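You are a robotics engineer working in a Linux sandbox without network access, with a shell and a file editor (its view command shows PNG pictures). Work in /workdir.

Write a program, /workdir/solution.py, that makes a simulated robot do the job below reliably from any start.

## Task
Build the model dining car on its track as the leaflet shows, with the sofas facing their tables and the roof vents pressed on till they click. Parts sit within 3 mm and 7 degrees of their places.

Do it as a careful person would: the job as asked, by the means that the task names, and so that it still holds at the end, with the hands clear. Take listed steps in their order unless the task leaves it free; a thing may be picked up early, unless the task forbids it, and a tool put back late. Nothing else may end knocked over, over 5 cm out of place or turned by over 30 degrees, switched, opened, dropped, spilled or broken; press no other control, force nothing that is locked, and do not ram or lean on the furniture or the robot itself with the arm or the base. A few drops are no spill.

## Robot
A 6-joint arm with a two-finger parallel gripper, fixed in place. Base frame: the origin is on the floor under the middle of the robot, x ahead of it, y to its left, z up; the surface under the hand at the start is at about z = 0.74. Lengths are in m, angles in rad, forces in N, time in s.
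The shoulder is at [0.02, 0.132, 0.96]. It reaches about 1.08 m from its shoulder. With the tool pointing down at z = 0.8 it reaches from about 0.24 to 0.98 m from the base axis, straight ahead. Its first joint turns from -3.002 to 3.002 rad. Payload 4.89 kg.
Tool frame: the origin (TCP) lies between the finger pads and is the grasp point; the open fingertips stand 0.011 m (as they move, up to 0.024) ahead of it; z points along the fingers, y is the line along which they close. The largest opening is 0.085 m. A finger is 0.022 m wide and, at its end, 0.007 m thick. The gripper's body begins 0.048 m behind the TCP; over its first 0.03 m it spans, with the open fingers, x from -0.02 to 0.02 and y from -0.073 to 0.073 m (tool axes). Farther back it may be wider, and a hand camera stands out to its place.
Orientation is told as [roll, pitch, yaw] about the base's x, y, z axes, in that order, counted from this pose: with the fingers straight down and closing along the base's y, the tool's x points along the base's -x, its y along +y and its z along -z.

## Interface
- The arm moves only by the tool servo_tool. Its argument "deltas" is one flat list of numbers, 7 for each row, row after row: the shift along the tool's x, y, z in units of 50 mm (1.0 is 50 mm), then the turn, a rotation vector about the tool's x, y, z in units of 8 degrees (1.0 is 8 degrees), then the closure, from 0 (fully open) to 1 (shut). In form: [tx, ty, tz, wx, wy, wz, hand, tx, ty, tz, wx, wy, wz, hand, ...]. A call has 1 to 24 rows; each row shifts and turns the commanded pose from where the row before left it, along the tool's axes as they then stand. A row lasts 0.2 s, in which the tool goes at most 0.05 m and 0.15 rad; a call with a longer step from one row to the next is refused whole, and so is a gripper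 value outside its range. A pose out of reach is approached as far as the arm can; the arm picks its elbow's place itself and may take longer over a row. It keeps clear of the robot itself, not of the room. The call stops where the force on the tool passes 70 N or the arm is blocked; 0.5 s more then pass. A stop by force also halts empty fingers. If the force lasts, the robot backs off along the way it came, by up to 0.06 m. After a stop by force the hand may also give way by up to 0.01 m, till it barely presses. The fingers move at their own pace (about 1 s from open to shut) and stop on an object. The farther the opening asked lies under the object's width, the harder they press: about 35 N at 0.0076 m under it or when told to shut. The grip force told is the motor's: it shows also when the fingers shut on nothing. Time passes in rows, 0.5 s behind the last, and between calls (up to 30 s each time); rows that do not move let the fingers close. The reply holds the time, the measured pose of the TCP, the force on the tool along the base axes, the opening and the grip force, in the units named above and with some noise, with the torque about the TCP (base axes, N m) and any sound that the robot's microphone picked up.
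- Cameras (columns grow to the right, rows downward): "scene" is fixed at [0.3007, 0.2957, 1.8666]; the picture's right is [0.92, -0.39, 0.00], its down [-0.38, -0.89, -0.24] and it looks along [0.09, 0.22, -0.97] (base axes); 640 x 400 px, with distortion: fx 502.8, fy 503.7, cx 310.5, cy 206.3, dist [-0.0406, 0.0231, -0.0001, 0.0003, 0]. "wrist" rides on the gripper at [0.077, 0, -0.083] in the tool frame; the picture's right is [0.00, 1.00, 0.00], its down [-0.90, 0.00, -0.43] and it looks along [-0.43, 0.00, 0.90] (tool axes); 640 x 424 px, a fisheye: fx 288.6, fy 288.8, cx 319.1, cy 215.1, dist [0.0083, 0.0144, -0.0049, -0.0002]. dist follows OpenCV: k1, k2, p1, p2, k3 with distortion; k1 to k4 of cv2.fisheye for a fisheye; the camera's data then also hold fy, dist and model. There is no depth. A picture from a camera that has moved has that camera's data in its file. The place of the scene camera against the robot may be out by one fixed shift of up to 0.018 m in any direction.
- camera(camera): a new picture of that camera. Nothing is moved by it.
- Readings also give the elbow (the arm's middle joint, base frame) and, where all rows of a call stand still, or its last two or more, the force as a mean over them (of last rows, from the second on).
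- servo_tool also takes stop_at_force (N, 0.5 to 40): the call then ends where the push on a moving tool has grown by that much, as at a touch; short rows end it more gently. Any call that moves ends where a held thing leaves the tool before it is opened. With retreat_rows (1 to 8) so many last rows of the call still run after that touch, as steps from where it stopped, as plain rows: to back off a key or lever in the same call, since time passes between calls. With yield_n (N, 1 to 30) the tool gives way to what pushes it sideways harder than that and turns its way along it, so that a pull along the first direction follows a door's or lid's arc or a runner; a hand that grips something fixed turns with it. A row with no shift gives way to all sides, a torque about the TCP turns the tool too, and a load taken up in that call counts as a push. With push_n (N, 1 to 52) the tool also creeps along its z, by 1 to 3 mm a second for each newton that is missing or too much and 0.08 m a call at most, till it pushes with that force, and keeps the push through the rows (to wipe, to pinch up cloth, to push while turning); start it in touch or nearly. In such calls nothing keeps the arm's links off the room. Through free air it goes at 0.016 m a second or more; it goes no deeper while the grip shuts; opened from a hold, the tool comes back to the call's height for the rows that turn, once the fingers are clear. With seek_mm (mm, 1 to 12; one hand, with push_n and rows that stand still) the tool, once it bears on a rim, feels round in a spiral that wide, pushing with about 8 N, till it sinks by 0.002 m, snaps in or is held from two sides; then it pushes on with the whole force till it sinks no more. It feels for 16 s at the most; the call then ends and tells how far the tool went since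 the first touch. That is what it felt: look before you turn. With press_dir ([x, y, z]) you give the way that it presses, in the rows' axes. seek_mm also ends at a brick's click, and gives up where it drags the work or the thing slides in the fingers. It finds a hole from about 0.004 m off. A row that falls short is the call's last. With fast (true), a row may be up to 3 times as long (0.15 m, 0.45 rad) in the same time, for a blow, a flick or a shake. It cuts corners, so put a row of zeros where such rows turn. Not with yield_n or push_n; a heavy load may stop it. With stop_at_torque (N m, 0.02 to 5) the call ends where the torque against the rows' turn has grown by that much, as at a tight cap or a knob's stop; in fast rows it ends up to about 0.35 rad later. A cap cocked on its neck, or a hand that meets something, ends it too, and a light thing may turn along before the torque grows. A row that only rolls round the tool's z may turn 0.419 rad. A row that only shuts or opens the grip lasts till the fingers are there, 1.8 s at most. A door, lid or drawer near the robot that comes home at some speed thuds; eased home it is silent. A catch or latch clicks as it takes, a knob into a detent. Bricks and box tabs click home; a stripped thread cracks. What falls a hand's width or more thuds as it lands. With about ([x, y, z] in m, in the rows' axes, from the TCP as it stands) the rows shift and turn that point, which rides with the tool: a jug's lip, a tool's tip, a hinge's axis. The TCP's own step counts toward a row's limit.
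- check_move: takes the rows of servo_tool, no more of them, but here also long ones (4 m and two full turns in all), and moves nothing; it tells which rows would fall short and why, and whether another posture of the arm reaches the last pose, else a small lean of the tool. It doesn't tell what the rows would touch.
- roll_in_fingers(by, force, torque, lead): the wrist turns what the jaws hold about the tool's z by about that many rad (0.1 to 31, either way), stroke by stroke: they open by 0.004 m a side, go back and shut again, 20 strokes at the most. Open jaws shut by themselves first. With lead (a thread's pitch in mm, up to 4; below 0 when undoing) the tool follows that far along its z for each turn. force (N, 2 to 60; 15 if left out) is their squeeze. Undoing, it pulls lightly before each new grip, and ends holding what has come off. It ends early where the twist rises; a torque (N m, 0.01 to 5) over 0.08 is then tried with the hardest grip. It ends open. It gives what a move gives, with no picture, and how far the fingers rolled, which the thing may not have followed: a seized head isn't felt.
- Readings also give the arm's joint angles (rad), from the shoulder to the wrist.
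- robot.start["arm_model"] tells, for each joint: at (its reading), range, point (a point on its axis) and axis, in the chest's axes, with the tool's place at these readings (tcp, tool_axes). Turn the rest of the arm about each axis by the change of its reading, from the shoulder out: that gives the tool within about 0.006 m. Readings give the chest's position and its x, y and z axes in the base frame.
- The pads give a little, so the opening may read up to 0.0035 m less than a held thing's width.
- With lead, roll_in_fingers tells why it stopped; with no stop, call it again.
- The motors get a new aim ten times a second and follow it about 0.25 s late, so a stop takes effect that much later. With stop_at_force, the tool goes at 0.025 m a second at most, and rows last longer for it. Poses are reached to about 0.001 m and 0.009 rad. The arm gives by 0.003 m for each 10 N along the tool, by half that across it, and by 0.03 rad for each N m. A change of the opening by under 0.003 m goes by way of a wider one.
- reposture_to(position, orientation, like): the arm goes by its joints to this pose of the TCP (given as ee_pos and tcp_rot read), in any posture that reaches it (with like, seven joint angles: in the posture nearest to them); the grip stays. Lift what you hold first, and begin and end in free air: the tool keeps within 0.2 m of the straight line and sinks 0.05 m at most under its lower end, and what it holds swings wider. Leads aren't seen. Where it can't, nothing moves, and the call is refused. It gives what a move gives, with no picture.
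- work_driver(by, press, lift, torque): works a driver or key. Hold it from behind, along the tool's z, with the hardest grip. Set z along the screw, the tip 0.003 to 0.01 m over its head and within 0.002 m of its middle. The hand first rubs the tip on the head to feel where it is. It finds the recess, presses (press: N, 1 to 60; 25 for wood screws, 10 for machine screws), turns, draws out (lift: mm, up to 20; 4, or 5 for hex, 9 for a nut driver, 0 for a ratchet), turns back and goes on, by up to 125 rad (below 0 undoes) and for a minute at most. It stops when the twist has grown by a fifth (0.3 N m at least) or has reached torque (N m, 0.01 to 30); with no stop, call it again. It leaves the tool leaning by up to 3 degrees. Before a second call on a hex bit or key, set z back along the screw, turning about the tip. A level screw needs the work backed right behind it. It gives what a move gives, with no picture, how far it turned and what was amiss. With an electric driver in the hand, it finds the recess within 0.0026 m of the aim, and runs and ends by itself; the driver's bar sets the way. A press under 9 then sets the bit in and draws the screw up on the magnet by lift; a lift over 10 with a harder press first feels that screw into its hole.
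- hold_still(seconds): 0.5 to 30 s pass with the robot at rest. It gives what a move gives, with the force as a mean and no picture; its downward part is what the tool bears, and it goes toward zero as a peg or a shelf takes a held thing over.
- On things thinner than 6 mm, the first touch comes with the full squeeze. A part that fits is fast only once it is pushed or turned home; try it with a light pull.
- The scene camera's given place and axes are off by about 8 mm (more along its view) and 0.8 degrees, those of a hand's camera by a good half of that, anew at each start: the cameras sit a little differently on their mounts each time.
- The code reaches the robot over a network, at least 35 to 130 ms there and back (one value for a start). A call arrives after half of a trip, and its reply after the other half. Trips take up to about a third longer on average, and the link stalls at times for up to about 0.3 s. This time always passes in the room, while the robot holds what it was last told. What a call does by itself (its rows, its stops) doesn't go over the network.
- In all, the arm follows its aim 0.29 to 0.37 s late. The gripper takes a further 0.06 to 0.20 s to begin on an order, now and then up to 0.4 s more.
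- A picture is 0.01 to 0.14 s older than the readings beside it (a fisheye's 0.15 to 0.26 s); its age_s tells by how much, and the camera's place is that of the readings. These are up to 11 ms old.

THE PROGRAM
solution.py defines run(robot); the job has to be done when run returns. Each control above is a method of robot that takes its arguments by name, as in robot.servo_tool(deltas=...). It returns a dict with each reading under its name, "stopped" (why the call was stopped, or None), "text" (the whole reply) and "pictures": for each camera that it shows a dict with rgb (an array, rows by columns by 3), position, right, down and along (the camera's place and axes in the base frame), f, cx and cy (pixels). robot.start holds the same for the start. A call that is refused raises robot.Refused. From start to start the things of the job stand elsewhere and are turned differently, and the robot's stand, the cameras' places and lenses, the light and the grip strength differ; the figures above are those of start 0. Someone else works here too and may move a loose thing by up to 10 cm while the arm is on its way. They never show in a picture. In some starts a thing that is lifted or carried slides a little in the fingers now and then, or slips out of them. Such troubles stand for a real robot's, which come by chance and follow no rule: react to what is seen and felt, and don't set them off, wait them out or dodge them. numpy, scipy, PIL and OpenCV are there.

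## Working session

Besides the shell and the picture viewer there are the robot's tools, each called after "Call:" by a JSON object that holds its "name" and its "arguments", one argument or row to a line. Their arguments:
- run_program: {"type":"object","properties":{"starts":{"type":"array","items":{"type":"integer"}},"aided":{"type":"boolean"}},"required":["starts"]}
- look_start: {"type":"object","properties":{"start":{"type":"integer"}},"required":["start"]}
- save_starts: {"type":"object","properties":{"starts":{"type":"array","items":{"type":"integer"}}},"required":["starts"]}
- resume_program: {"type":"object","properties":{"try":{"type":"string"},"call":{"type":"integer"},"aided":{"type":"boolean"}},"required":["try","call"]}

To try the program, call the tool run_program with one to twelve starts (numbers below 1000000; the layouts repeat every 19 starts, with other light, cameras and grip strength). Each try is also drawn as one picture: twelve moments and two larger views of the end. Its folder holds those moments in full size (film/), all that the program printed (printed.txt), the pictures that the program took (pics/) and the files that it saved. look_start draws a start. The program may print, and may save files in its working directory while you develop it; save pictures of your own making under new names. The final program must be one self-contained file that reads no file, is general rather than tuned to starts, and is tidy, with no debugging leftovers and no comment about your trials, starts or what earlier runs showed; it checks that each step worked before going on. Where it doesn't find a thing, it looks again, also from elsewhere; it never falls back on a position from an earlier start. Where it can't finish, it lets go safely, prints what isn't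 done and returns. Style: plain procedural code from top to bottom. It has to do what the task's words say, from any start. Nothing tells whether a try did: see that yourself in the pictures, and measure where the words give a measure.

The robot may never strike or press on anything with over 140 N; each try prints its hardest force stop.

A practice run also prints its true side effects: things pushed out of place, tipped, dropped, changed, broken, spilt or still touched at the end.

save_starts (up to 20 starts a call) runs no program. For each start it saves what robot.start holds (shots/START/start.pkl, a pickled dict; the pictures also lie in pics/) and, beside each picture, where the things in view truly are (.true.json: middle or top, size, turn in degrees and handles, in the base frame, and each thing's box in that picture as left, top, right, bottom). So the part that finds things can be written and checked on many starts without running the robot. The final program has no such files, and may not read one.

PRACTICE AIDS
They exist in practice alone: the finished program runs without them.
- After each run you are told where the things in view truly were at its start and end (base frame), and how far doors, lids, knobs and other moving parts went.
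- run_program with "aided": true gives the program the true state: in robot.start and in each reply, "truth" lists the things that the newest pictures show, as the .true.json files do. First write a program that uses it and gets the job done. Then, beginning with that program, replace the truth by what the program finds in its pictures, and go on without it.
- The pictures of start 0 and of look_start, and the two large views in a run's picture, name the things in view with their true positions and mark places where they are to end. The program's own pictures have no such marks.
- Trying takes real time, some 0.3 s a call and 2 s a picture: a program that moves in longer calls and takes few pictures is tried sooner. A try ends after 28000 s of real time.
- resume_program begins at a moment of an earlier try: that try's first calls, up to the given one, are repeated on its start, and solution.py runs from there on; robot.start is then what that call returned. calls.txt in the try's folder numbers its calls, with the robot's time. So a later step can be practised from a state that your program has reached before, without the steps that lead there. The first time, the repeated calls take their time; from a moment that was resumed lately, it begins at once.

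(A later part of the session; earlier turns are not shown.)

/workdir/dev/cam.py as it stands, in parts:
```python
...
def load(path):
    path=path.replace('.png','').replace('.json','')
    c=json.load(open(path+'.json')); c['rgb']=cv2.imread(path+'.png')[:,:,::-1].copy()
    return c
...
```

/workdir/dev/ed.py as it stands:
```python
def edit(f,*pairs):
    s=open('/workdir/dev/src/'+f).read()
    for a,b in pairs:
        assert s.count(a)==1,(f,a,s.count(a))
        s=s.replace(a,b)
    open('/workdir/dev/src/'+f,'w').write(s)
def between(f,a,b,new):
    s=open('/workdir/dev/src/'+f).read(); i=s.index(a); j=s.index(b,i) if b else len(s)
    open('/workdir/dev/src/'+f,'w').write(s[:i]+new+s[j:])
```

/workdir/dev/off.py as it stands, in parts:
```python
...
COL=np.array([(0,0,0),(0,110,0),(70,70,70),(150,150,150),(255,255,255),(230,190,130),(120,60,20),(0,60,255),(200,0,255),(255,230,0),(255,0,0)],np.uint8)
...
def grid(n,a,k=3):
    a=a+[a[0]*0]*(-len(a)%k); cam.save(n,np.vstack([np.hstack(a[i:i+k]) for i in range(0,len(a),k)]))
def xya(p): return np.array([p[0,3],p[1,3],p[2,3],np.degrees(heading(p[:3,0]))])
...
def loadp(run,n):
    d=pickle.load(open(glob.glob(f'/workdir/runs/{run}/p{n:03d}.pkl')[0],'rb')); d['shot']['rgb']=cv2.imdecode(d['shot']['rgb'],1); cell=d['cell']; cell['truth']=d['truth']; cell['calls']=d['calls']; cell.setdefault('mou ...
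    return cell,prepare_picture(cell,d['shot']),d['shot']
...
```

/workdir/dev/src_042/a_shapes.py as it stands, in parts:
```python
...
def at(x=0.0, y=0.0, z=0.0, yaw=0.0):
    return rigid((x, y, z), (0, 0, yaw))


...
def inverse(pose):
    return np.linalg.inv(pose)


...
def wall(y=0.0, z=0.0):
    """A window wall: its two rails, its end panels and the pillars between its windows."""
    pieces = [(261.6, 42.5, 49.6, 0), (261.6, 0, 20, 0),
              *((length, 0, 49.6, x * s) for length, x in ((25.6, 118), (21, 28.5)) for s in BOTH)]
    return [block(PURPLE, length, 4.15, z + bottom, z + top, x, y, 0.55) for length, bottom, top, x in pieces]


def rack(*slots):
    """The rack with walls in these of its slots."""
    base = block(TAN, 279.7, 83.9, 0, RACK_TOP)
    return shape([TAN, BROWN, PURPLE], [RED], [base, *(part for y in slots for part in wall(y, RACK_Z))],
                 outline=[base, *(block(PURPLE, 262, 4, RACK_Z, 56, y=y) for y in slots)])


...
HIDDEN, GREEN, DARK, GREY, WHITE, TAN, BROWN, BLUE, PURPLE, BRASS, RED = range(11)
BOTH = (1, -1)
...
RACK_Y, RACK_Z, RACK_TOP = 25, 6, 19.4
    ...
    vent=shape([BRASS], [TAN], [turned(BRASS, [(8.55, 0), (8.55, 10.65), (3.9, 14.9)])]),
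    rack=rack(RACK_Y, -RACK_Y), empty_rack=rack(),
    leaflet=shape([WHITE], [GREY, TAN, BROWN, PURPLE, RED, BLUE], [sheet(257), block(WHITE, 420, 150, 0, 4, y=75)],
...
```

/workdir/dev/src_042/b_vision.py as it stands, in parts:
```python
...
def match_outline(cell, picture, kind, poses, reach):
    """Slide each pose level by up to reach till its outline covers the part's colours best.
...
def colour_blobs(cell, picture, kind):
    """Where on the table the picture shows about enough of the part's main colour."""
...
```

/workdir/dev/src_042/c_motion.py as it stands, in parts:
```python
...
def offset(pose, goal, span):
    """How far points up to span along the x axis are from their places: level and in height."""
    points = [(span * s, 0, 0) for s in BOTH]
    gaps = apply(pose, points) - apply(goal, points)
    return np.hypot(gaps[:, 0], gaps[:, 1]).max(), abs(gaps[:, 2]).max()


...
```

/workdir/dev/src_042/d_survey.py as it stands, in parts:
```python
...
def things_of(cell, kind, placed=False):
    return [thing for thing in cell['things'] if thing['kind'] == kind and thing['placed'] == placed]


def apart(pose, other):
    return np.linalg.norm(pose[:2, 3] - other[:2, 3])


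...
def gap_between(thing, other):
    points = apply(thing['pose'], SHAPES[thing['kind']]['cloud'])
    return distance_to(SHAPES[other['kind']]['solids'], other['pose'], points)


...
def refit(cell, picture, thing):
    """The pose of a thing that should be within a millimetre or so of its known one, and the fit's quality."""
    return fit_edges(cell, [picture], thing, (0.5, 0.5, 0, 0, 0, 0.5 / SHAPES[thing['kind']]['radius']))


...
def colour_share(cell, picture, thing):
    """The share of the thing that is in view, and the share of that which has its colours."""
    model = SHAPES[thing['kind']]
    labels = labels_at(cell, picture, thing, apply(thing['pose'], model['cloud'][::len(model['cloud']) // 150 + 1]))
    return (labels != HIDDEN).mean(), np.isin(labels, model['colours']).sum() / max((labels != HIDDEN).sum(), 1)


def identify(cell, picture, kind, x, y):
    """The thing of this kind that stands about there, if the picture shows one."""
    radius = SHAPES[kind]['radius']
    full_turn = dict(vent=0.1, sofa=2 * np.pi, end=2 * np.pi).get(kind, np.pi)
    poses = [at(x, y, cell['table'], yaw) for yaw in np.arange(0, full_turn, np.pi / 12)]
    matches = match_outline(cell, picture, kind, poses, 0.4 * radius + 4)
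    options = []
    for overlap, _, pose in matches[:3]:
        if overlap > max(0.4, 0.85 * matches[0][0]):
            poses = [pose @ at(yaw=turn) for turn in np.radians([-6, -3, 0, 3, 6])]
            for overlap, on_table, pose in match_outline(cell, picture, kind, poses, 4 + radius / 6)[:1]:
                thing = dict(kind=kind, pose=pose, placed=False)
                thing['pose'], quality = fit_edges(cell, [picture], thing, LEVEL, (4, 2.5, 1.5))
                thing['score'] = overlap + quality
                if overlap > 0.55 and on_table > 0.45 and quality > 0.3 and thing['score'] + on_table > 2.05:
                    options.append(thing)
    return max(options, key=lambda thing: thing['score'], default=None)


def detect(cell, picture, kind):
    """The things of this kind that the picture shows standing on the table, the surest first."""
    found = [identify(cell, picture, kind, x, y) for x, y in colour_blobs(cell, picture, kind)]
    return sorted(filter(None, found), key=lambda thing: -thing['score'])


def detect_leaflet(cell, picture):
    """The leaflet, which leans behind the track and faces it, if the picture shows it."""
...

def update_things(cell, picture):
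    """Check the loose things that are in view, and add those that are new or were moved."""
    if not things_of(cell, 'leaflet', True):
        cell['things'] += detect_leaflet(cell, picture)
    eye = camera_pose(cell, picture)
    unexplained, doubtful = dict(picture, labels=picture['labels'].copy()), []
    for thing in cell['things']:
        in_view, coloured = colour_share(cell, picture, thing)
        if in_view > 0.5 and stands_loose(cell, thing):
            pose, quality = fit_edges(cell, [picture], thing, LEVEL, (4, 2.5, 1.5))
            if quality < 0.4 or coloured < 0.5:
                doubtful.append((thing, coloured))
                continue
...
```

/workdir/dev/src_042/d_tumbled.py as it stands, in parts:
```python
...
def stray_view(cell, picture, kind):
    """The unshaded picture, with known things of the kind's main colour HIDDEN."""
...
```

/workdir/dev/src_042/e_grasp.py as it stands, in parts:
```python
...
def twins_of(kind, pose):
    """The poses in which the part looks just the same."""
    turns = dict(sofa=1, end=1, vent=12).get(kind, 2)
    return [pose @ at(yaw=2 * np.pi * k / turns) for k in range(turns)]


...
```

View /tmp/a.png

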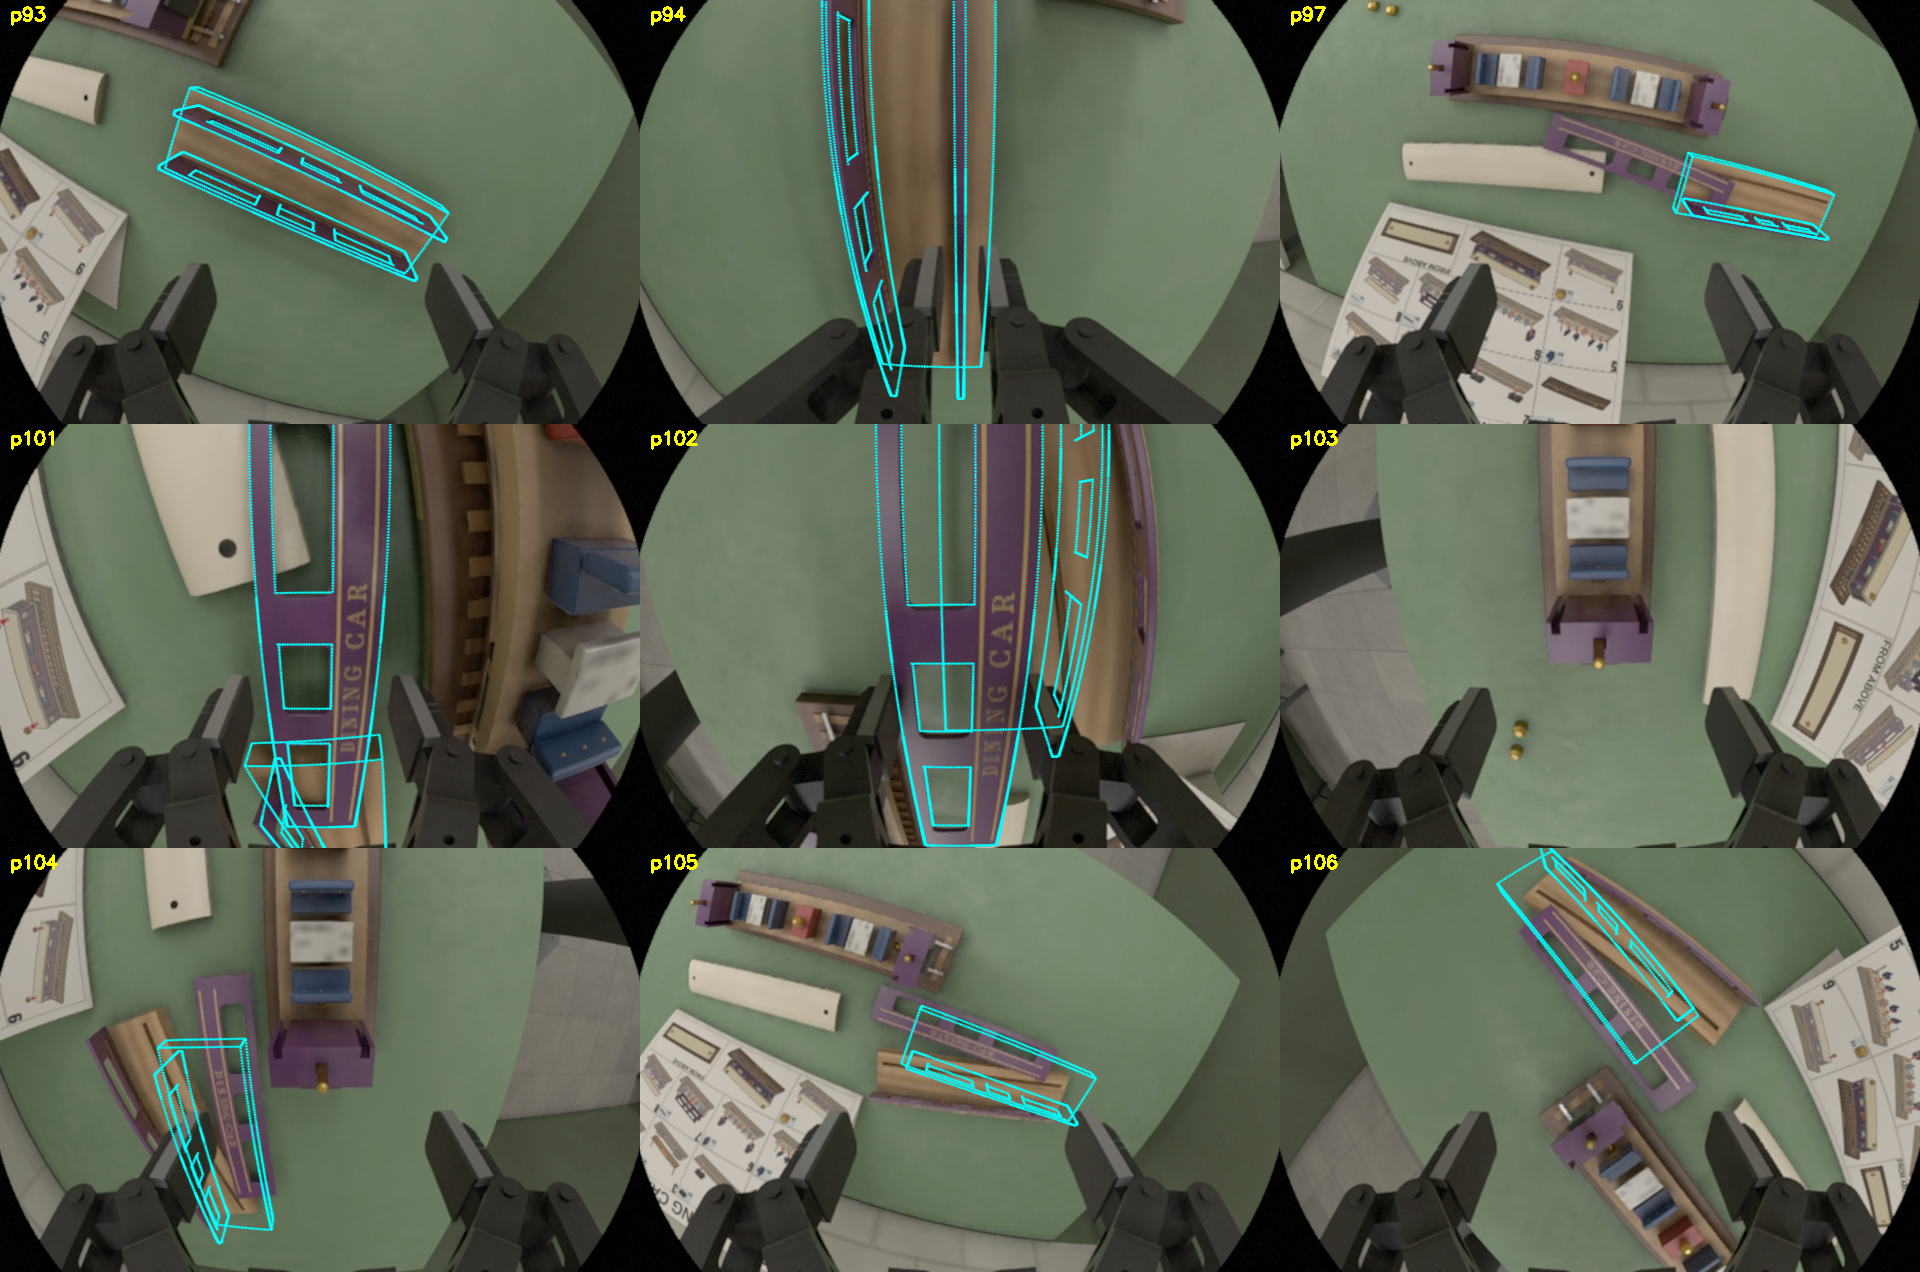

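```bash
cd /workdir; cat > /tmp/k10.py <<'E'
import pickle
last=None
for n in range(90,130):
    d=pickle.load(open(f'/workdir/runs/042_start145/p{n:03d}.pkl','rb'))
    if n==90: print({x['name'] for x in d['truth']})
    print(n,d['calls'],[(x['name'][:8],x['centre'],x['yaw'],x['tilt']) for x in d['truth'] if 'wall' in x['name'] or 'rack' in x['name']])
E
python /tmp/k10.py | cut -c1-250; sed -n 476,490p runs/042_start145/calls.txt | cut -c1-200; grep -n '^\[47[7-9]\|^\[48[0-9]' runs/042_start145/log.txt | cut -c1-220
```

```text
{'model sofa', 'carriage roof', 'model table', 'window wall', 'carriage floor', 'roof vent', 'model counter', 'carriage end', 'bogie'}
90 436 [('window w', [0.286, 0.849, 0.771], -45.0, 0), ('window w', [0.322, 0.884, 0.771], -45.0, 0)]
91 440 [('window w', [0.286, 0.849, 0.771], -45.0, 0), ('window w', [0.322, 0.884, 0.771], -45.0, 0)]
92 443 [('window w', [0.286, 0.849, 0.771], -45.0, 0), ('window w', [0.322, 0.884, 0.771], -45.0, 0)]
93 445 [('window w', [0.286, 0.849, 0.771], -45.0, 0), ('window w', [0.322, 0.884, 0.771], -45.0, 0)]
94 449 [('window w', [0.286, 0.849, 0.771], -45.0, 0), ('window w', [0.322, 0.884, 0.771], -45.0, 0)]
95 459 [('window w', [0.434, 0.711, 0.76], -55.0, 85), ('window w', [0.323, 0.886, 0.771], -45.0, 8)]
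96 462 [('window w', [0.434, 0.711, 0.76], -55.0, 85), ('window w', [0.323, 0.886, 0.771], -45.0, 8)]
97 464 [('window w', [0.434, 0.711, 0.76], -55.0, 85), ('window w', [0.323, 0.886, 0.771], -45.0, 8)]
98 466 [('window w', [0.434, 0.711, 0.76], -55.0, 85), ('window w', [0.323, 0.886, 0.771], -45.0, 8)]
99 468 [('window w', [0.434, 0.711, 0.76], -55.0, 85), ('window w', [0.323, 0.886, 0.771], -45.0, 8)]
100 470 [('window w', [0.434, 0.711, 0.76], -55.0, 85), ('window w', [0.323, 0.886, 0.771], -45.0, 8)]
101 474 [('window w', [0.434, 0.711, 0.76], -55.0, 85), ('window w', [0.323, 0.886, 0.771], -45.0, 8)]
102 481 [('window w', [0.331, 0.795, 0.817], 135.0, 88), ('window w', [0.376, 0.884, 0.78], -32.0, 22)]
103 491 [('window w', [0.332, 0.796, 0.753], 136.0, 102), ('window w', [0.376, 0.884, 0.78], -32.0, 22)]
104 494 [('window w', [0.332, 0.796, 0.753], 136.0, 102), ('window w', [0.376, 0.884, 0.78], -32.0, 22)]
105 496 [('window w', [0.332, 0.796, 0.753], 136.0, 102), ('window w', [0.376, 0.884, 0.78], -32.0, 22)]
106 499 [('window w', [0.332, 0.796, 0.753], 136.0, 102), ('window w', [0.376, 0.884, 0.78], -32.0, 22)]
107 502 [('window w', [0.332, 0.796, 0.753], 136.0, 102), ('window w', [0.376, 0.884, 0.78], -32.0, 22)]
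108 504 [('window w', [0.332, 0.796, 0.753], 136.0, 102), ('window w', [0.376, 0.884, 0.78], -32.0, 22)]
109 515 [('window w', [0.332, 0.796, 0.753], 137.0, 102), ('window w', [0.376, 0.884, 0.78], -32.0, 23)]
110 518 [('window w', [0.332, 0.796, 0.753], 137.0, 102), ('window w', [0.376, 0.884, 0.78], -32.0, 23)]
111 521 [('window w', [0.332, 0.796, 0.753], 137.0, 102), ('window w', [0.376, 0.884, 0.78], -32.0, 23)]
112 524 [('window w', [0.332, 0.796, 0.753], 137.0, 102), ('window w', [0.376, 0.884, 0.78], -32.0, 23)]
113 526 [('window w', [0.332, 0.796, 0.753], 137.0, 102), ('window w', [0.376, 0.884, 0.78], -32.0, 23)]
114 528 [('window w', [0.332, 0.796, 0.753], 137.0, 102), ('window w', [0.376, 0.884, 0.78], -32.0, 23)]
115 539 [('window w', [0.334, 0.797, 0.753], 137.0, 103), ('window w', [0.376, 0.884, 0.78], -32.0, 23)]
116 542 [('window w', [0.334, 0.797, 0.753], 137.0, 103), ('window w', [0.376, 0.884, 0.78], -32.0, 23)]
117 544 [('window w', [0.334, 0.797, 0.753], 137.0, 103), ('window w', [0.376, 0.884, 0.78], -32.0, 23)]
118 546 [('window w', [0.334, 0.797, 0.753], 137.0, 103), ('window w', [0.376, 0.884, 0.78], -32.0, 23)]
119 548 [('window w', [0.334, 0.797, 0.753], 137.0, 103), ('window w', [0.376, 0.884, 0.78], -32.0, 23)]
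120 550 [('window w', [0.334, 0.797, 0.753], 137.0, 103), ('window w', [0.376, 0.884, 0.78], -32.0, 23)]
121 560 [('window w', [0.309, 0.781, 0.742], 149.0, 90), ('window w', [0.376, 0.884, 0.78], -32.0, 23)]
122 563 [('window w', [0.309, 0.781, 0.742], 149.0, 90), ('window w', [0.376, 0.884, 0.78], -32.0, 23)]
123 566 [('window w', [0.309, 0.781, 0.742], 149.0, 90), ('window w', [0.376, 0.884, 0.78], -32.0, 23)]
124 569 [('window w', [0.309, 0.781, 0.742], 149.0, 90), ('window w', [0.376, 0.884, 0.78], -32.0, 23)]
125 571 [('window w', [0.309, 0.781, 0.742], 149.0, 90), ('window w', [0.376, 0.884, 0.78], -32.0, 23)]
126 573 [('window w', [0.309, 0.781, 0.742], 149.0, 90), ('window w', [0.376, 0.884, 0.78], -32.0, 23)]
127 584 [('window w', [0.308, 0.781, 0.742], 150.0, 90), ('window w', [0.376, 0.884, 0.78], -32.0, 23)]
128 587 [('window w', [0.308, 0.781, 0.742], 150.0, 90), ('window w', [0.376, 0.884, 0.78], -32.0, 23)]
129 589 [('window w', [0.308, 0.781, 0.742], 150.0, 90), ('window w', [0.376, 0.884, 0.78], -32.0, 23)]
476 1017.7 s servo_tool
477 1019.6 s servo_tool
478 1025.8 s servo_tool
479 1030.6 s servo_tool
480 1031.9 s servo_tool
481 1032.0 s camera
482 1034.5 s servo_tool
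483 1036.4 s servo_tool
484 1037.3 s servo_tool
485 1041.4 s servo_tool
486 1042.8 s servo_tool
487 1045.1 s servo_tool
488 1049.0 s servo_tool
489 1050.4 s servo_tool
490 1051.9 s servo_tool
285:[477 1020s]   at [433.44 709.57 775.   -55.1 ] [-235.    4.] F [-0.03 -0.11  0.29] gap 49.6 True
286:[477 1020s] pick p101 gap 49.6 F [-0.03 -0.11  0.29] [-0.45  0.    0.24  0.   -1.78  0.  ] TRUE d [0.8 0.8 0. ] yaw -55.0 tilt 85
287:[481 1032s] p102 [330. 794. 832. 135.] 0.1s
288:[485 1041s] STOPPED stopped in row 18: the force on the tool changed by as much as was asked; the commanded pose now lies on the row's line, as far along as the tool got [0.0, 0.4, 0.7]
289:[487 1045s] set down [347.85 811.12 762.17 -45.14] tilt 90 track [-228.18  104.87   21.5 ]
```

```bash
cd /workdir; cat > /tmp/e1.py <<'E'
exec(open('/workdir/dev/ed.py').read())
edit('d_survey.py',('''def update_things(cell, picture):
    """Check the loose things that are in view, and add those that are new or were moved."""
    if not things_of(cell, 'leaflet', True):
        cell['things'] += detect_leaflet(cell, picture)
''','''def update_rack(cell, picture, stand):
    """Find the rack anew if the picture shows that it has been shifted; the walls that stand in it go along."""
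    if colour_share(cell, picture, stand)[0] < 0.2 or (quality := refit(cell, picture, stand)[1]) > 0.6:
        return
    load = [wall for wall in things_of(cell, 'wall') if wall['pose'][2, 2] > 0.9 and gap_between(wall, stand) < -3]
    rest = dict(cell, things=[thing for thing in cell['things'] if all(thing is not own for own in (*load, stand))])
    view = dict(picture, labels=stray_view(rest, picture, 'empty_rack')['labels'])
    view['labels'][view['labels'] == PURPLE] = HIDDEN
    for found in detect(rest, view, 'empty_rack')[:1]:
        pose = max(twins_of('empty_rack', found['pose']), key=lambda pose: pose[:3, 0] @ stand['pose'][:3, 0])
        moved = [dict(thing, pose=pose @ inverse(stand['pose']) @ thing['pose']) for thing in (*load, stand)]
        if refit(dict(cell, things=rest['things'] + moved), picture, moved[-1])[1] > max(quality + 0.2, 0.55):
            for thing, twin in zip((*load, stand), moved):
                thing['pose'] = twin['pose']


def update_things(cell, picture):
    """Check the loose things that are in view, and add those that are new or were moved."""
    if not things_of(cell, 'leaflet', True):
        cell['things'] += detect_leaflet(cell, picture)
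    for stand in things_of(cell, 'empty_rack', True):
        update_rack(cell, picture, stand)
'''))
E
python /tmp/e1.py
cat > /tmp/r1.py <<'E'
exec(open('/workdir/dev/off.py').read())
for n in list(range(91,135)):
    c,p,_=loadp('042_start145',n); s=things_of(c,'empty_rack',True)[0]; old=s['pose']; t=time.time()
    a=colour_share(c,p,s); q=refit(c,p,s)[1]; update_rack(c,p,s)
    print(n,np.array(a),'q %.2f'%q,xya(s['pose']) if s['pose'] is not old else '', '%.2f'%refit(c,p,s)[1],'%.1fs'%(time.time()-t))
E
OMP_NUM_THREADS=1 python /tmp/r1.py
```

```text
91 [0. 0.] q 0.00  0.00 0.0s
92 [0.51 0.89] q 0.76  0.76 0.1s
93 [0.63 0.94] q 0.73  0.73 0.1s
94 [0.41 0.98] q 1.00  1.00 0.1s
95 [0. 0.] q 0.00  0.00 0.0s
96 [0.63 0.92] q 0.70  0.70 0.1s
97 [0.79 0.96] q 0.48  0.48 0.3s
98 [0.28 0.97] q 0.91  0.91 0.0s
99 [0.82 0.92] q 0.69  0.69 0.1s
100 [0.73 0.97] q 0.57  0.57 0.4s
101 [0.11 0.94] q 0.89  0.89 0.1s
102 [0.19 0.33] q 0.04  0.04 0.1s
103 [0. 0.] q 0.00  0.00 0.0s
104 [0.65 0.68] q 0.05  0.05 0.5s
105 [0.82 0.59] q 0.03 [357.34 876.44 740.67 148.15] 0.79 0.3s
106 [0.77 0.49] q 0.02 [356.5  876.62 740.67 148.15] 0.74 0.3s
107 [0.84 0.59] q 0.09 [355.74 875.7  740.67 148.83] 0.62 0.3s
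108 [0.91 0.63] q 0.12 [356.93 876.72 740.67 148.02] 0.69 0.3s
109 [0. 0.] q 0.00  0.00 0.0s
110 [0.63 0.7 ] q 0.08  0.08 0.4s
111 [0.86 0.61] q 0.08 [357.19 876.52 740.67 148.07] 0.80 0.3s
112 [0.69 0.61] q 0.15 [356.85 876.85 740.67 148.11] 0.83 0.3s
113 [0.84 0.59] q 0.11 [356.73 876.48 740.67 148.74] 0.65 0.3s
114 [0.94 0.63] q 0.14 [356.91 876.5  740.67 148.08] 0.92 0.3s
115 [0. 0.] q 0.00  0.00 0.0s
116 [0.64 0.7 ] q 0.07  0.07 0.4s
117 [0.86 0.62] q 0.07 [357.05 876.61 740.67 148.05] 0.76 0.3s
118 [0.68 0.63] q 0.19 [357.04 876.55 740.67 148.15] 0.69 0.3s
119 [0.83 0.64] q 0.07  0.07 0.3s
120 [0.95 0.66] q 0.16 [357.15 876.58 740.67 148.08] 0.93 0.3s
121 [0. 0.] q 0.00  0.00 0.0s
122 [0.65 0.53] q 0.15  0.15 0.3s
123 [0.86 0.52] q 0.19 [357.01 876.82 740.67 148.03] 0.90 0.3s
124 [0.69 0.49] q 0.17 [356.47 876.6  740.67 148.16] 0.98 0.3s
125 [0.87 0.51] q 0.17 [356.54 876.27 740.67 148.45] 0.69 0.3s
126 [0.89 0.52] q 0.15 [356.79 876.7  740.67 148.04] 0.56 0.3s
127 [0. 0.] q 0.00  0.00 0.0s
128 [0.62 0.52] q 0.13  0.13 0.3s
129 [0.86 0.48] q 0.15 [356.93 876.67 740.67 148.11] 0.88 0.3s
130 [0.68 0.47] q 0.18 [356.86 876.62 740.67 148.19] 0.99 0.3s
131 [0.86 0.5 ] q 0.15 [356.42 876.42 740.67 148.48] 0.68 0.3s
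132 [0.89 0.52] q 0.11 [356.83 876.67 740.67 148.09] 0.57 0.3s
133 [0. 0.] q 0.00  0.00 0.0s
134 [0.62 0.49] q 0.11  0.11 0.3s
```

```bash
cd /workdir; cat > /tmp/r2.py <<'E'
exec(open('/workdir/dev/off.py').read())
import re,os
rng=np.random.default_rng(0); tot=ch=0; hit=miss=bad=0
for run in sorted(glob.glob('/workdir/runs/%s_start*'%sys.argv[1])):
    run=os.path.basename(run)
    if run=='042_start145': continue
    ns=[int(m) for m in re.findall(r'\] p(\d+) \[',open(f'/workdir/runs/{run}/log.txt').read())]
    for n in ns:
        c,p,_=loadp(run,n)
        for s in things_of(c,'empty_rack',True):
            old=s['pose']; a=colour_share(c,p,s)[0]
            if a<0.2: continue
            update_rack(c,p,s); tot+=1
            if s['pose'] is not old: ch+=1; print(run,n,'CHANGED',xya(inverse(old)@s['pose']))
            if apart(p['tool'],old)<120:
                d=rng.uniform(15,100); an=rng.uniform(0,6.3); M=old@at(d*np.cos(an),d*np.sin(an),0,rng.uniform(-.5,.5))@inverse(old)
                for t in [w for w in things_of(c,'wall') if w['pose'][2,2]>.9 and gap_between(w,s)<-3]+[s]: t['pose']=M@t['pose']
                o2=s['pose']; update_rack(c,p,s)
                if s['pose'] is o2: miss+=1; print(run,n,'miss %.2f'%a, 'held' if c['held'] else '', np.array(colour_share(c,p,s)), '%.2f'%refit(c,p,s)[1])
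                elif max(offset(s['pose'],old,140))>3: bad+=1; print(run,n,'BAD',xya(inverse(old)@s['pose']))
                else: hit+=1
print(tot,ch,'hit',hit,'miss',miss,'bad',bad)
E
(OMP_NUM_THREADS=1 timeout 500 python /tmp/r2.py 041 > /tmp/o1 &  OMP_NUM_THREADS=1 timeout 500 python /tmp/r2.py 042 > /tmp/o2; wait); cat /tmp/o1 /tmp/o2
```

```text
041_start123 99 miss 0.63  [0.82 0.28] 0.08
041_start135 85 miss 0.63  [0.8  0.06] 0.11
041_start136 26 CHANGED [ 0.71 -1.71 -0.   -0.54]
041_start136 26 CHANGED [ 0.71 -1.71 -0.   -0.54]
041_start136 26 CHANGED [ 0.71 -1.71 -0.   -0.54]
041_start136 107 miss 0.63  [0.75 0.47] 0.05
041_start137 92 miss 0.63  [0.81 0.42] 0.12
041_start138 102 miss 0.85  [0.83 0.72] 0.12
041_start139 87 miss 0.64  [0.65 0.77] 0.49
041_start140 29 miss 0.47  [0.15 0.76] 0.12
041_start140 104 miss 0.22 held [0.32 0.43] 0.03
041_start140 170 miss 0.42 held [0.44 0.5 ] 0.05
041_start141 62 miss 0.49  [0.41 0.69] 0.22
041_start141 90 miss 0.65  [0.56 0.64] 0.11
041_start142 33 miss 0.54  [0.79 0.44] 0.11
041_start142 104 miss 0.26 held [0.18 0.48] 0.00
041_start142 122 CHANGED [-1.47 -6.48 -0.   -1.39]
041_start143 89 miss 0.65  [0.77 0.1 ] 0.10
283 4 hit 45 miss 14 bad 0
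042_start146 31 miss 0.35  [0.15 0.91] 0.36
042_start147 77 miss 0.44  [0.32 0.93] 0.27
042_start147 118 miss 0.64  [0.72 0.59] 0.08
042_start150 97 miss 0.42 held [0.25 0.46] 0.01
042_start151 94 miss 0.62  [0.62 0.62] 0.13
042_start151 115 BAD [-27.23  -0.37   0.    -0.09]
042_start152 81 miss 0.46  [0.49 0.45] 0.13
042_start152 100 miss 0.65  [0.56 0.57] 0.12
042_start153 88 miss 0.64  [0.79 0.13] 0.12
042_start154 98 miss 0.63  [0.62 0.62] 0.13
042_start157 101 miss 0.63  [0.75 0.63] 0.10
236 0 hit 41 miss 10 bad 1
```

```bash
cd /workdir; cat > /tmp/r3.py <<'E'
exec(open('/workdir/dev/off.py').read())
ims=[]
for run,n in [('041_start123',99),('041_start135',85),('041_start136',107),('041_start137',92),('041_start138',102),('041_start141',90),('042_start147',118),('042_start151',115),('041_start142',122)]:
    c,p,_=loadp(run,n); s=things_of(c,'empty_rack',True)[0]
    load=[w for w in things_of(c,'wall') if w['pose'][2,2]>.9 and gap_between(w,s)<-3]
    rest = dict(c, things=[thing for thing in c['things'] if all(thing is not own for own in (*load, s))])
    view = dict(p, labels=stray_view(rest, p, 'empty_rack')['labels'])
    print(run,n,xya(s['pose']))
    for hide in (0,1):
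        if hide: view['labels'][view['labels'] == PURPLE] = HIDDEN
        b=colour_blobs(rest,view,'empty_rack'); m=match_outline(rest,view,'empty_rack',[s['pose']],5)[0]
        t=dict(s); print('  ',hide,(b-s['pose'][:2,3]).round().tolist(),np.array(m[:2]),'q %.2f'%refit(rest,view,t)[1],[(xya(inverse(s['pose'])@f['pose']).round(1).tolist(),round(f['score'],2)) for f in detect(rest,view,'empty_rack')])
    ims.append(COL[view['labels']])
grid('/tmp/a.png',ims,3)
E
OMP_NUM_THREADS=1 python /tmp/r3.py
```

```text
041_start123 99 [281.31 745.56 740.27 137.27]
   0 [[0.0, 4.0]] [0.97 0.92] q 0.63 [([0.1, -3.4, 0.0, 0.0], np.float64(1.61))]
   1 [[-2.0, -0.0]] [0.89 0.95] q 0.63 [([0.1, -3.4, 0.0, 0.0], np.float64(1.53))]
041_start135 85 [294.7  739.49 740.8  137.25]
   0 [[6.0, -2.0]] [0.97 0.91] q 0.77 [([0.2, -3.9, -0.0, 0.1], np.float64(1.63))]
   1 [[4.0, -7.0]] [0.89 0.94] q 0.77 [([0.4, -1.8, -0.0, 1.2], np.float64(1.35))]
041_start136 107 [812.75 432.44 740.63  89.95]
   0 [[4.0, 2.0]] [0.99 0.91] q 0.53 [([-0.2, -1.2, -0.0, -1.1], np.float64(1.38))]
   1 [[-2.0, 1.0]] [0.89 0.93] q 0.53 [([-0.1, -3.7, -0.0, 0.1], np.float64(1.52))]
041_start137 92 [306.19 821.33 740.37 138.18]
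   0 [[0.0, 4.0]] [0.98 0.93] q 0.73 [([-0.3, -3.8, 0.0, 0.0], np.float64(1.6))]
   1 [[-2.0, -0.0]] [0.89 0.95] q 0.73 [([-0.2, -1.6, 0.0, -1.2], np.float64(1.29))]
041_start138 102 [253.28 850.04 740.25 131.39]
   0 [[4.0, 10.0]] [0.88 0.77] q 0.61 [([-0.3, -7.3, -0.0, 0.0], np.float64(1.36))]
   1 [[-1.0, 7.0]] [0.95 0.92] q 0.61 [([0.1, -5.2, -0.0, 1.5], np.float64(1.28))]
041_start141 90 [378.9  821.26 741.   137.94]
   0 [[1.0, 4.0]] [0.97 0.92] q 0.82 [([0.1, -4.6, 0.0, -0.0], np.float64(1.59))]
   1 [[-2.0, 0.0]] [0.89 0.95] q 0.82 [([0.1, -4.6, 0.0, -0.0], np.float64(1.51))]
042_start147 118 [257.08 760.43 740.46 134.72]
   0 [[-0.0, 5.0]] [0.97 0.93] q 0.56 [([-0.1, -3.5, -0.0, 0.0], np.float64(1.6))]
   1 [[-3.0, 0.0]] [0.89 0.95] q 0.56 [([-0.1, -3.5, -0.0, 0.0], np.float64(1.52))]
042_start151 115 [278.03 847.23 740.42 135.5 ]
   0 [[37.0, 3.0]] [0.64 1.  ] q 0.98 [([-27.2, -0.4, 0.0, -0.1], np.float64(1.61))]
   1 [[37.0, 3.0]] [0.64 1.  ] q 0.98 [([-27.2, -0.4, 0.0, -0.1], np.float64(1.61))]
041_start142 122 [281.36 745.63 740.13 137.29]
   0 [[83.0, -63.0]] [0.59 0.99] q 0.37 [([-1.5, -6.5, -0.0, -1.4], np.float64(1.26))]
   1 [[83.0, -63.0]] [0.59 0.99] q 0.37 [([-1.5, -6.5, -0.0, -1.4], np.float64(1.26))]
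```

View /tmp/a.png

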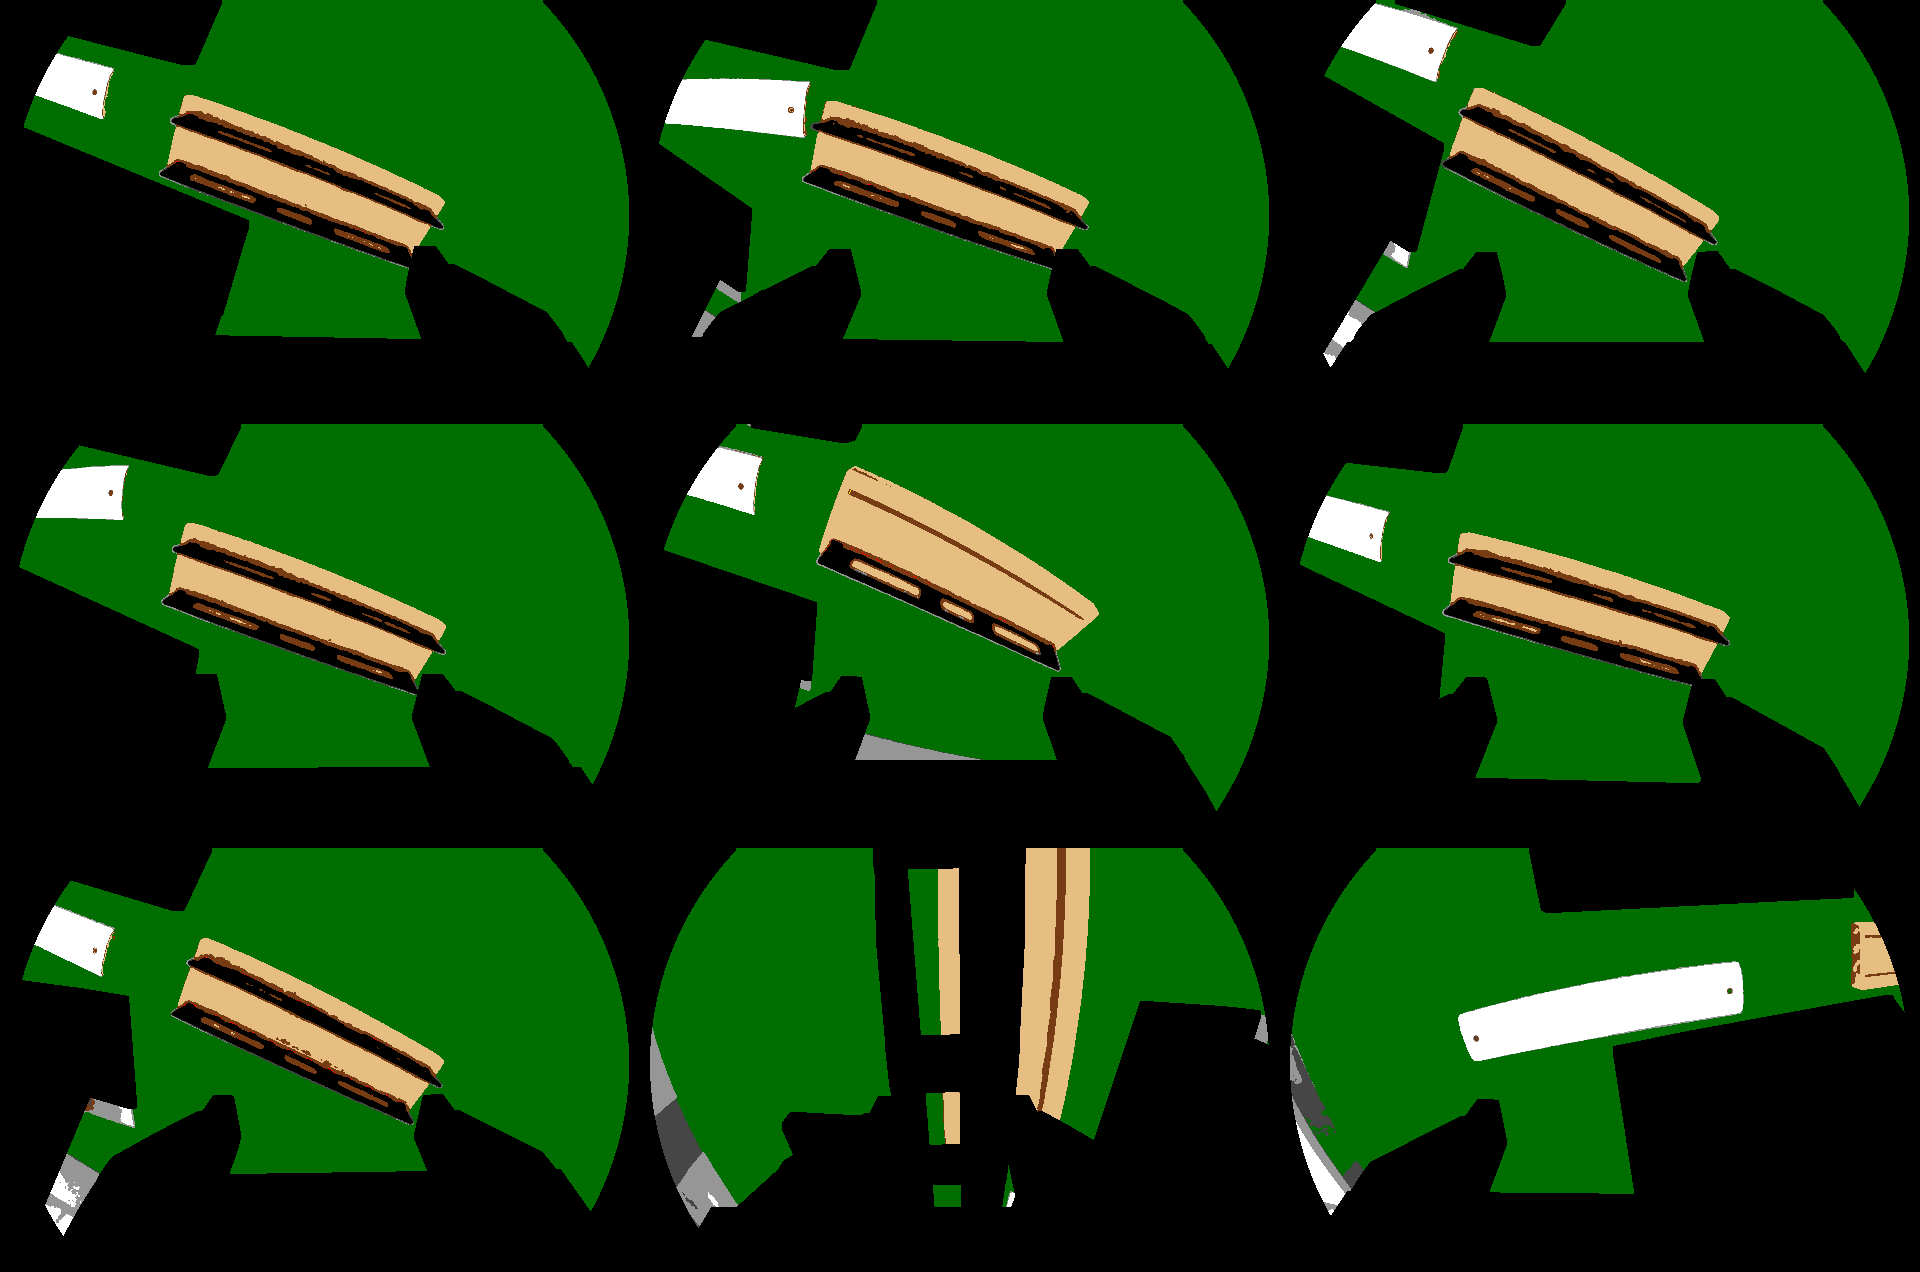

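```bash
cd /workdir; cat > /tmp/e2.py <<'E'
exec(open('/workdir/dev/ed.py').read())
between('d_survey.py','def update_rack(','def update_things(','''def update_rack(cell, picture, stand):
    """Find the rack anew if the picture shows that it has been shifted; the walls that stand in it go along."""
    walls = [wall for wall in things_of(cell, 'wall') if wall['pose'][2, 2] > 0.9 and gap_between(wall, stand) < -3]
    if colour_share(cell, picture, stand)[0] < 0.2 or refit(cell, picture, stand)[1] > 0.55:
        return
    rest = dict(cell, things=[thing for thing in cell['things'] if all(thing is not own for own in (stand, *walls))])
    view = dict(picture, labels=stray_view(rest, picture, 'rack')['labels'])
    for found in detect(rest, view, ('empty_rack', 'half_rack', 'rack')[min(len(walls), 2)])[:1]:
        if colour_share(rest, picture, found)[0] > 0.7:
            stand['pose'] = found['pose']
            for wall, side in zip(walls, BOTH):
                wall['pose'] = stand['pose'] @ at(0, RACK_Y * side, RACK_Z)


''')
edit('d_survey.py',("dict(vent=0.1, sofa=2 * np.pi, end=2 * np.pi)","dict(vent=0.1, sofa=2 * np.pi, end=2 * np.pi, half_rack=2 * np.pi)"))
edit('a_shapes.py',("rack=rack(RACK_Y, -RACK_Y), empty_rack=rack(),","rack=rack(RACK_Y, -RACK_Y), half_rack=rack(RACK_Y), empty_rack=rack(),"))
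E
cat dev/ed.py; python /tmp/e2.py; grep -n "def update_rack" -A22 dev/src/d_survey.py
sed -i "s/elif max(offset(s\['pose'\],old,140))>3:/elif min(max(offset(q,old,140)) for q in twins_of('rack',s['pose']))>2 or any(min(apart(w['pose'],q) for q in W)>4 for w in things_of(c,'wall')):/; s/^                d=rng.uniform(15,100);/                W=[w['pose'] for w in things_of(c,'wall')]; d=rng.uniform(15,100);/" /tmp/r2.py
OMP_NUM_THREADS=1 python /tmp/r1.py | head -30
(OMP_NUM_THREADS=1 timeout 500 python /tmp/r2.py 041 > /tmp/o1 &  OMP_NUM_THREADS=1 timeout 500 python /tmp/r2.py 042 > /tmp/o2; wait); cat /tmp/o1 /tmp/o2
```

```text
def edit(f,*pairs):
    s=open('/workdir/dev/src/'+f).read()
    for a,b in pairs:
        assert s.count(a)==1,(f,a,s.count(a))
        s=s.replace(a,b)
    open('/workdir/dev/src/'+f,'w').write(s)
def between(f,a,b,new):
    s=open('/workdir/dev/src/'+f).read(); i=s.index(a); j=s.index(b,i) if b else len(s)
    open('/workdir/dev/src/'+f,'w').write(s[:i]+new+s[j:])
94:def update_rack(cell, picture, stand):
95-    """Find the rack anew if the picture shows that it has been shifted; the walls that stand in it go along."""
96-    walls = [wall for wall in things_of(cell, 'wall') if wall['pose'][2, 2] > 0.9 and gap_between(wall, stand) < -3]
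97-    if colour_share(cell, picture, stand)[0] < 0.2 or refit(cell, picture, stand)[1] > 0.55:
98-        return
99-    rest = dict(cell, things=[thing for thing in cell['things'] if all(thing is not own for own in (stand, *walls))])
100-    view = dict(picture, labels=stray_view(rest, picture, 'rack')['labels'])
101-    for found in detect(rest, view, ('empty_rack', 'half_rack', 'rack')[min(len(walls), 2)])[:1]:
102-        if colour_share(rest, picture, found)[0] > 0.7:
103-            stand['pose'] = found['pose']
104-            for wall, side in zip(walls, BOTH):
105-                wall['pose'] = stand['pose'] @ at(0, RACK_Y * side, RACK_Z)
106-
107-
108-def update_things(cell, picture):
109-    """Check the loose things that are in view, and add those that are new or were moved."""
110-    if not things_of(cell, 'leaflet', True):
111-        cell['things'] += detect_leaflet(cell, picture)
112-    for stand in things_of(cell, 'empty_rack', True):
113-        update_rack(cell, picture, stand)
114-    eye = camera_pose(cell, picture)
115-    unexplained, doubtful = dict(picture, labels=picture['labels'].copy()), []
116-    for thing in cell['things']:
91 [0. 0.] q 0.00  0.00 0.0s
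92 [0.51 0.89] q 0.76  0.76 0.1s
93 [0.63 0.94] q 0.73  0.73 0.1s
94 [0.41 0.98] q 1.00  1.00 0.1s
95 [0. 0.] q 0.00  0.00 0.0s
96 [0.63 0.92] q 0.70  0.70 0.1s
97 [0.79 0.96] q 0.48 [306.88 868.52 740.67 -45.18] 0.51 0.3s
98 [0.28 0.97] q 0.91  0.91 0.0s
99 [0.82 0.92] q 0.69  0.69 0.1s
100 [0.73 0.97] q 0.57  0.57 0.0s
101 [0.11 0.94] q 0.89  0.89 0.0s
102 [0.19 0.33] q 0.04  0.04 0.1s
103 [0. 0.] q 0.00  0.00 0.0s
104 [0.65 0.68] q 0.05  0.05 0.4s
105 [0.82 0.59] q 0.03 [357.32 876.4  740.67 148.22] 0.79 0.3s
106 [0.77 0.49] q 0.02 [356.52 876.49 740.67 148.18] 0.76 0.4s
107 [0.84 0.59] q 0.09  0.09 0.4s
108 [0.91 0.63] q 0.12 [356.93 876.66 740.67 148.06] 0.69 0.4s
109 [0. 0.] q 0.00  0.00 0.0s
110 [0.63 0.7 ] q 0.08  0.08 0.4s
111 [0.86 0.61] q 0.08 [357.1  876.45 740.67 148.04] 0.81 0.3s
112 [0.69 0.61] q 0.15 [356.85 876.96 740.67 148.08] 0.83 0.4s
113 [0.84 0.59] q 0.11  0.11 0.4s
114 [0.94 0.63] q 0.14 [356.87 876.46 740.67 -31.91] 0.92 0.4s
115 [0. 0.] q 0.00  0.00 0.0s
116 [0.64 0.7 ] q 0.07  0.07 0.4s
117 [0.86 0.62] q 0.07 [356.97 876.42 740.67 148.05] 0.76 0.4s
118 [0.68 0.63] q 0.19 [357.04 876.54 740.67 148.1 ] 0.68 0.4s
119 [0.83 0.64] q 0.07  0.07 0.3s
120 [0.95 0.66] q 0.16 [356.81 876.13 740.67 148.01] 0.93 0.3s
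041_start136 34 miss 0.46  [0.32 0.78] 0.15
041_start139 27 CHANGED [0.07 0.26 0.   0.03]
041_start139 36 CHANGED [-0.42 -0.41  0.   -0.22]
041_start139 36 CHANGED [-0.42 -0.41  0.   -0.22]
041_start139 36 CHANGED [-0.42 -0.41  0.   -0.22]
041_start140 29 miss 0.47  [0.15 0.76] 0.12
041_start140 35 miss 0.57  [0.4  0.77] 0.16
041_start140 35 miss 0.57  [0.25 0.94] 0.10
041_start140 35 miss 0.57  [0.75 0.31] 0.06
041_start140 40 miss 0.30  [0.49 0.43] 0.05
041_start140 46 miss 0.56  [0.43 0.46] 0.06
041_start140 46 miss 0.56  [0.47 0.61] 0.08
041_start140 46 miss 0.56  [0.41 0.67] 0.16
041_start140 104 miss 0.22 held [0.32 0.43] 0.03
041_start140 170 miss 0.42 held [0.44 0.5 ] 0.05
041_start141 62 CHANGED [ 0.29 -0.1   0.    0.03]
041_start142 104 miss 0.26 held [0.18 0.48] 0.00
041_start142 116 BAD [   0.28   -1.5     0.   -179.4 ]
283 5 hit 46 miss 12 bad 1
042_start144 68 CHANGED [-0.63  0.8   0.   -0.09]
042_start144 68 CHANGED [-0.63  0.8   0.   -0.09]
042_start144 68 CHANGED [-0.63  0.8   0.   -0.09]
042_start146 31 miss 0.35  [0.15 0.91] 0.36
042_start147 77 CHANGED [ 0.33 -0.03  0.   -0.03]
042_start150 30 miss 0.52  [0.7  0.49] 0.09
042_start150 30 miss 0.52  [0.7  0.26] 0.09
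042_start150 30 miss 0.52  [0.83 0.45] 0.11
042_start150 97 miss 0.42 held [0.25 0.46] 0.01
042_start151 115 miss 0.37 held [0.42 0.44] 0.03
042_start152 81 CHANGED [0.14 0.12 0.   0.01]
236 5 hit 46 miss 6 bad 0
```

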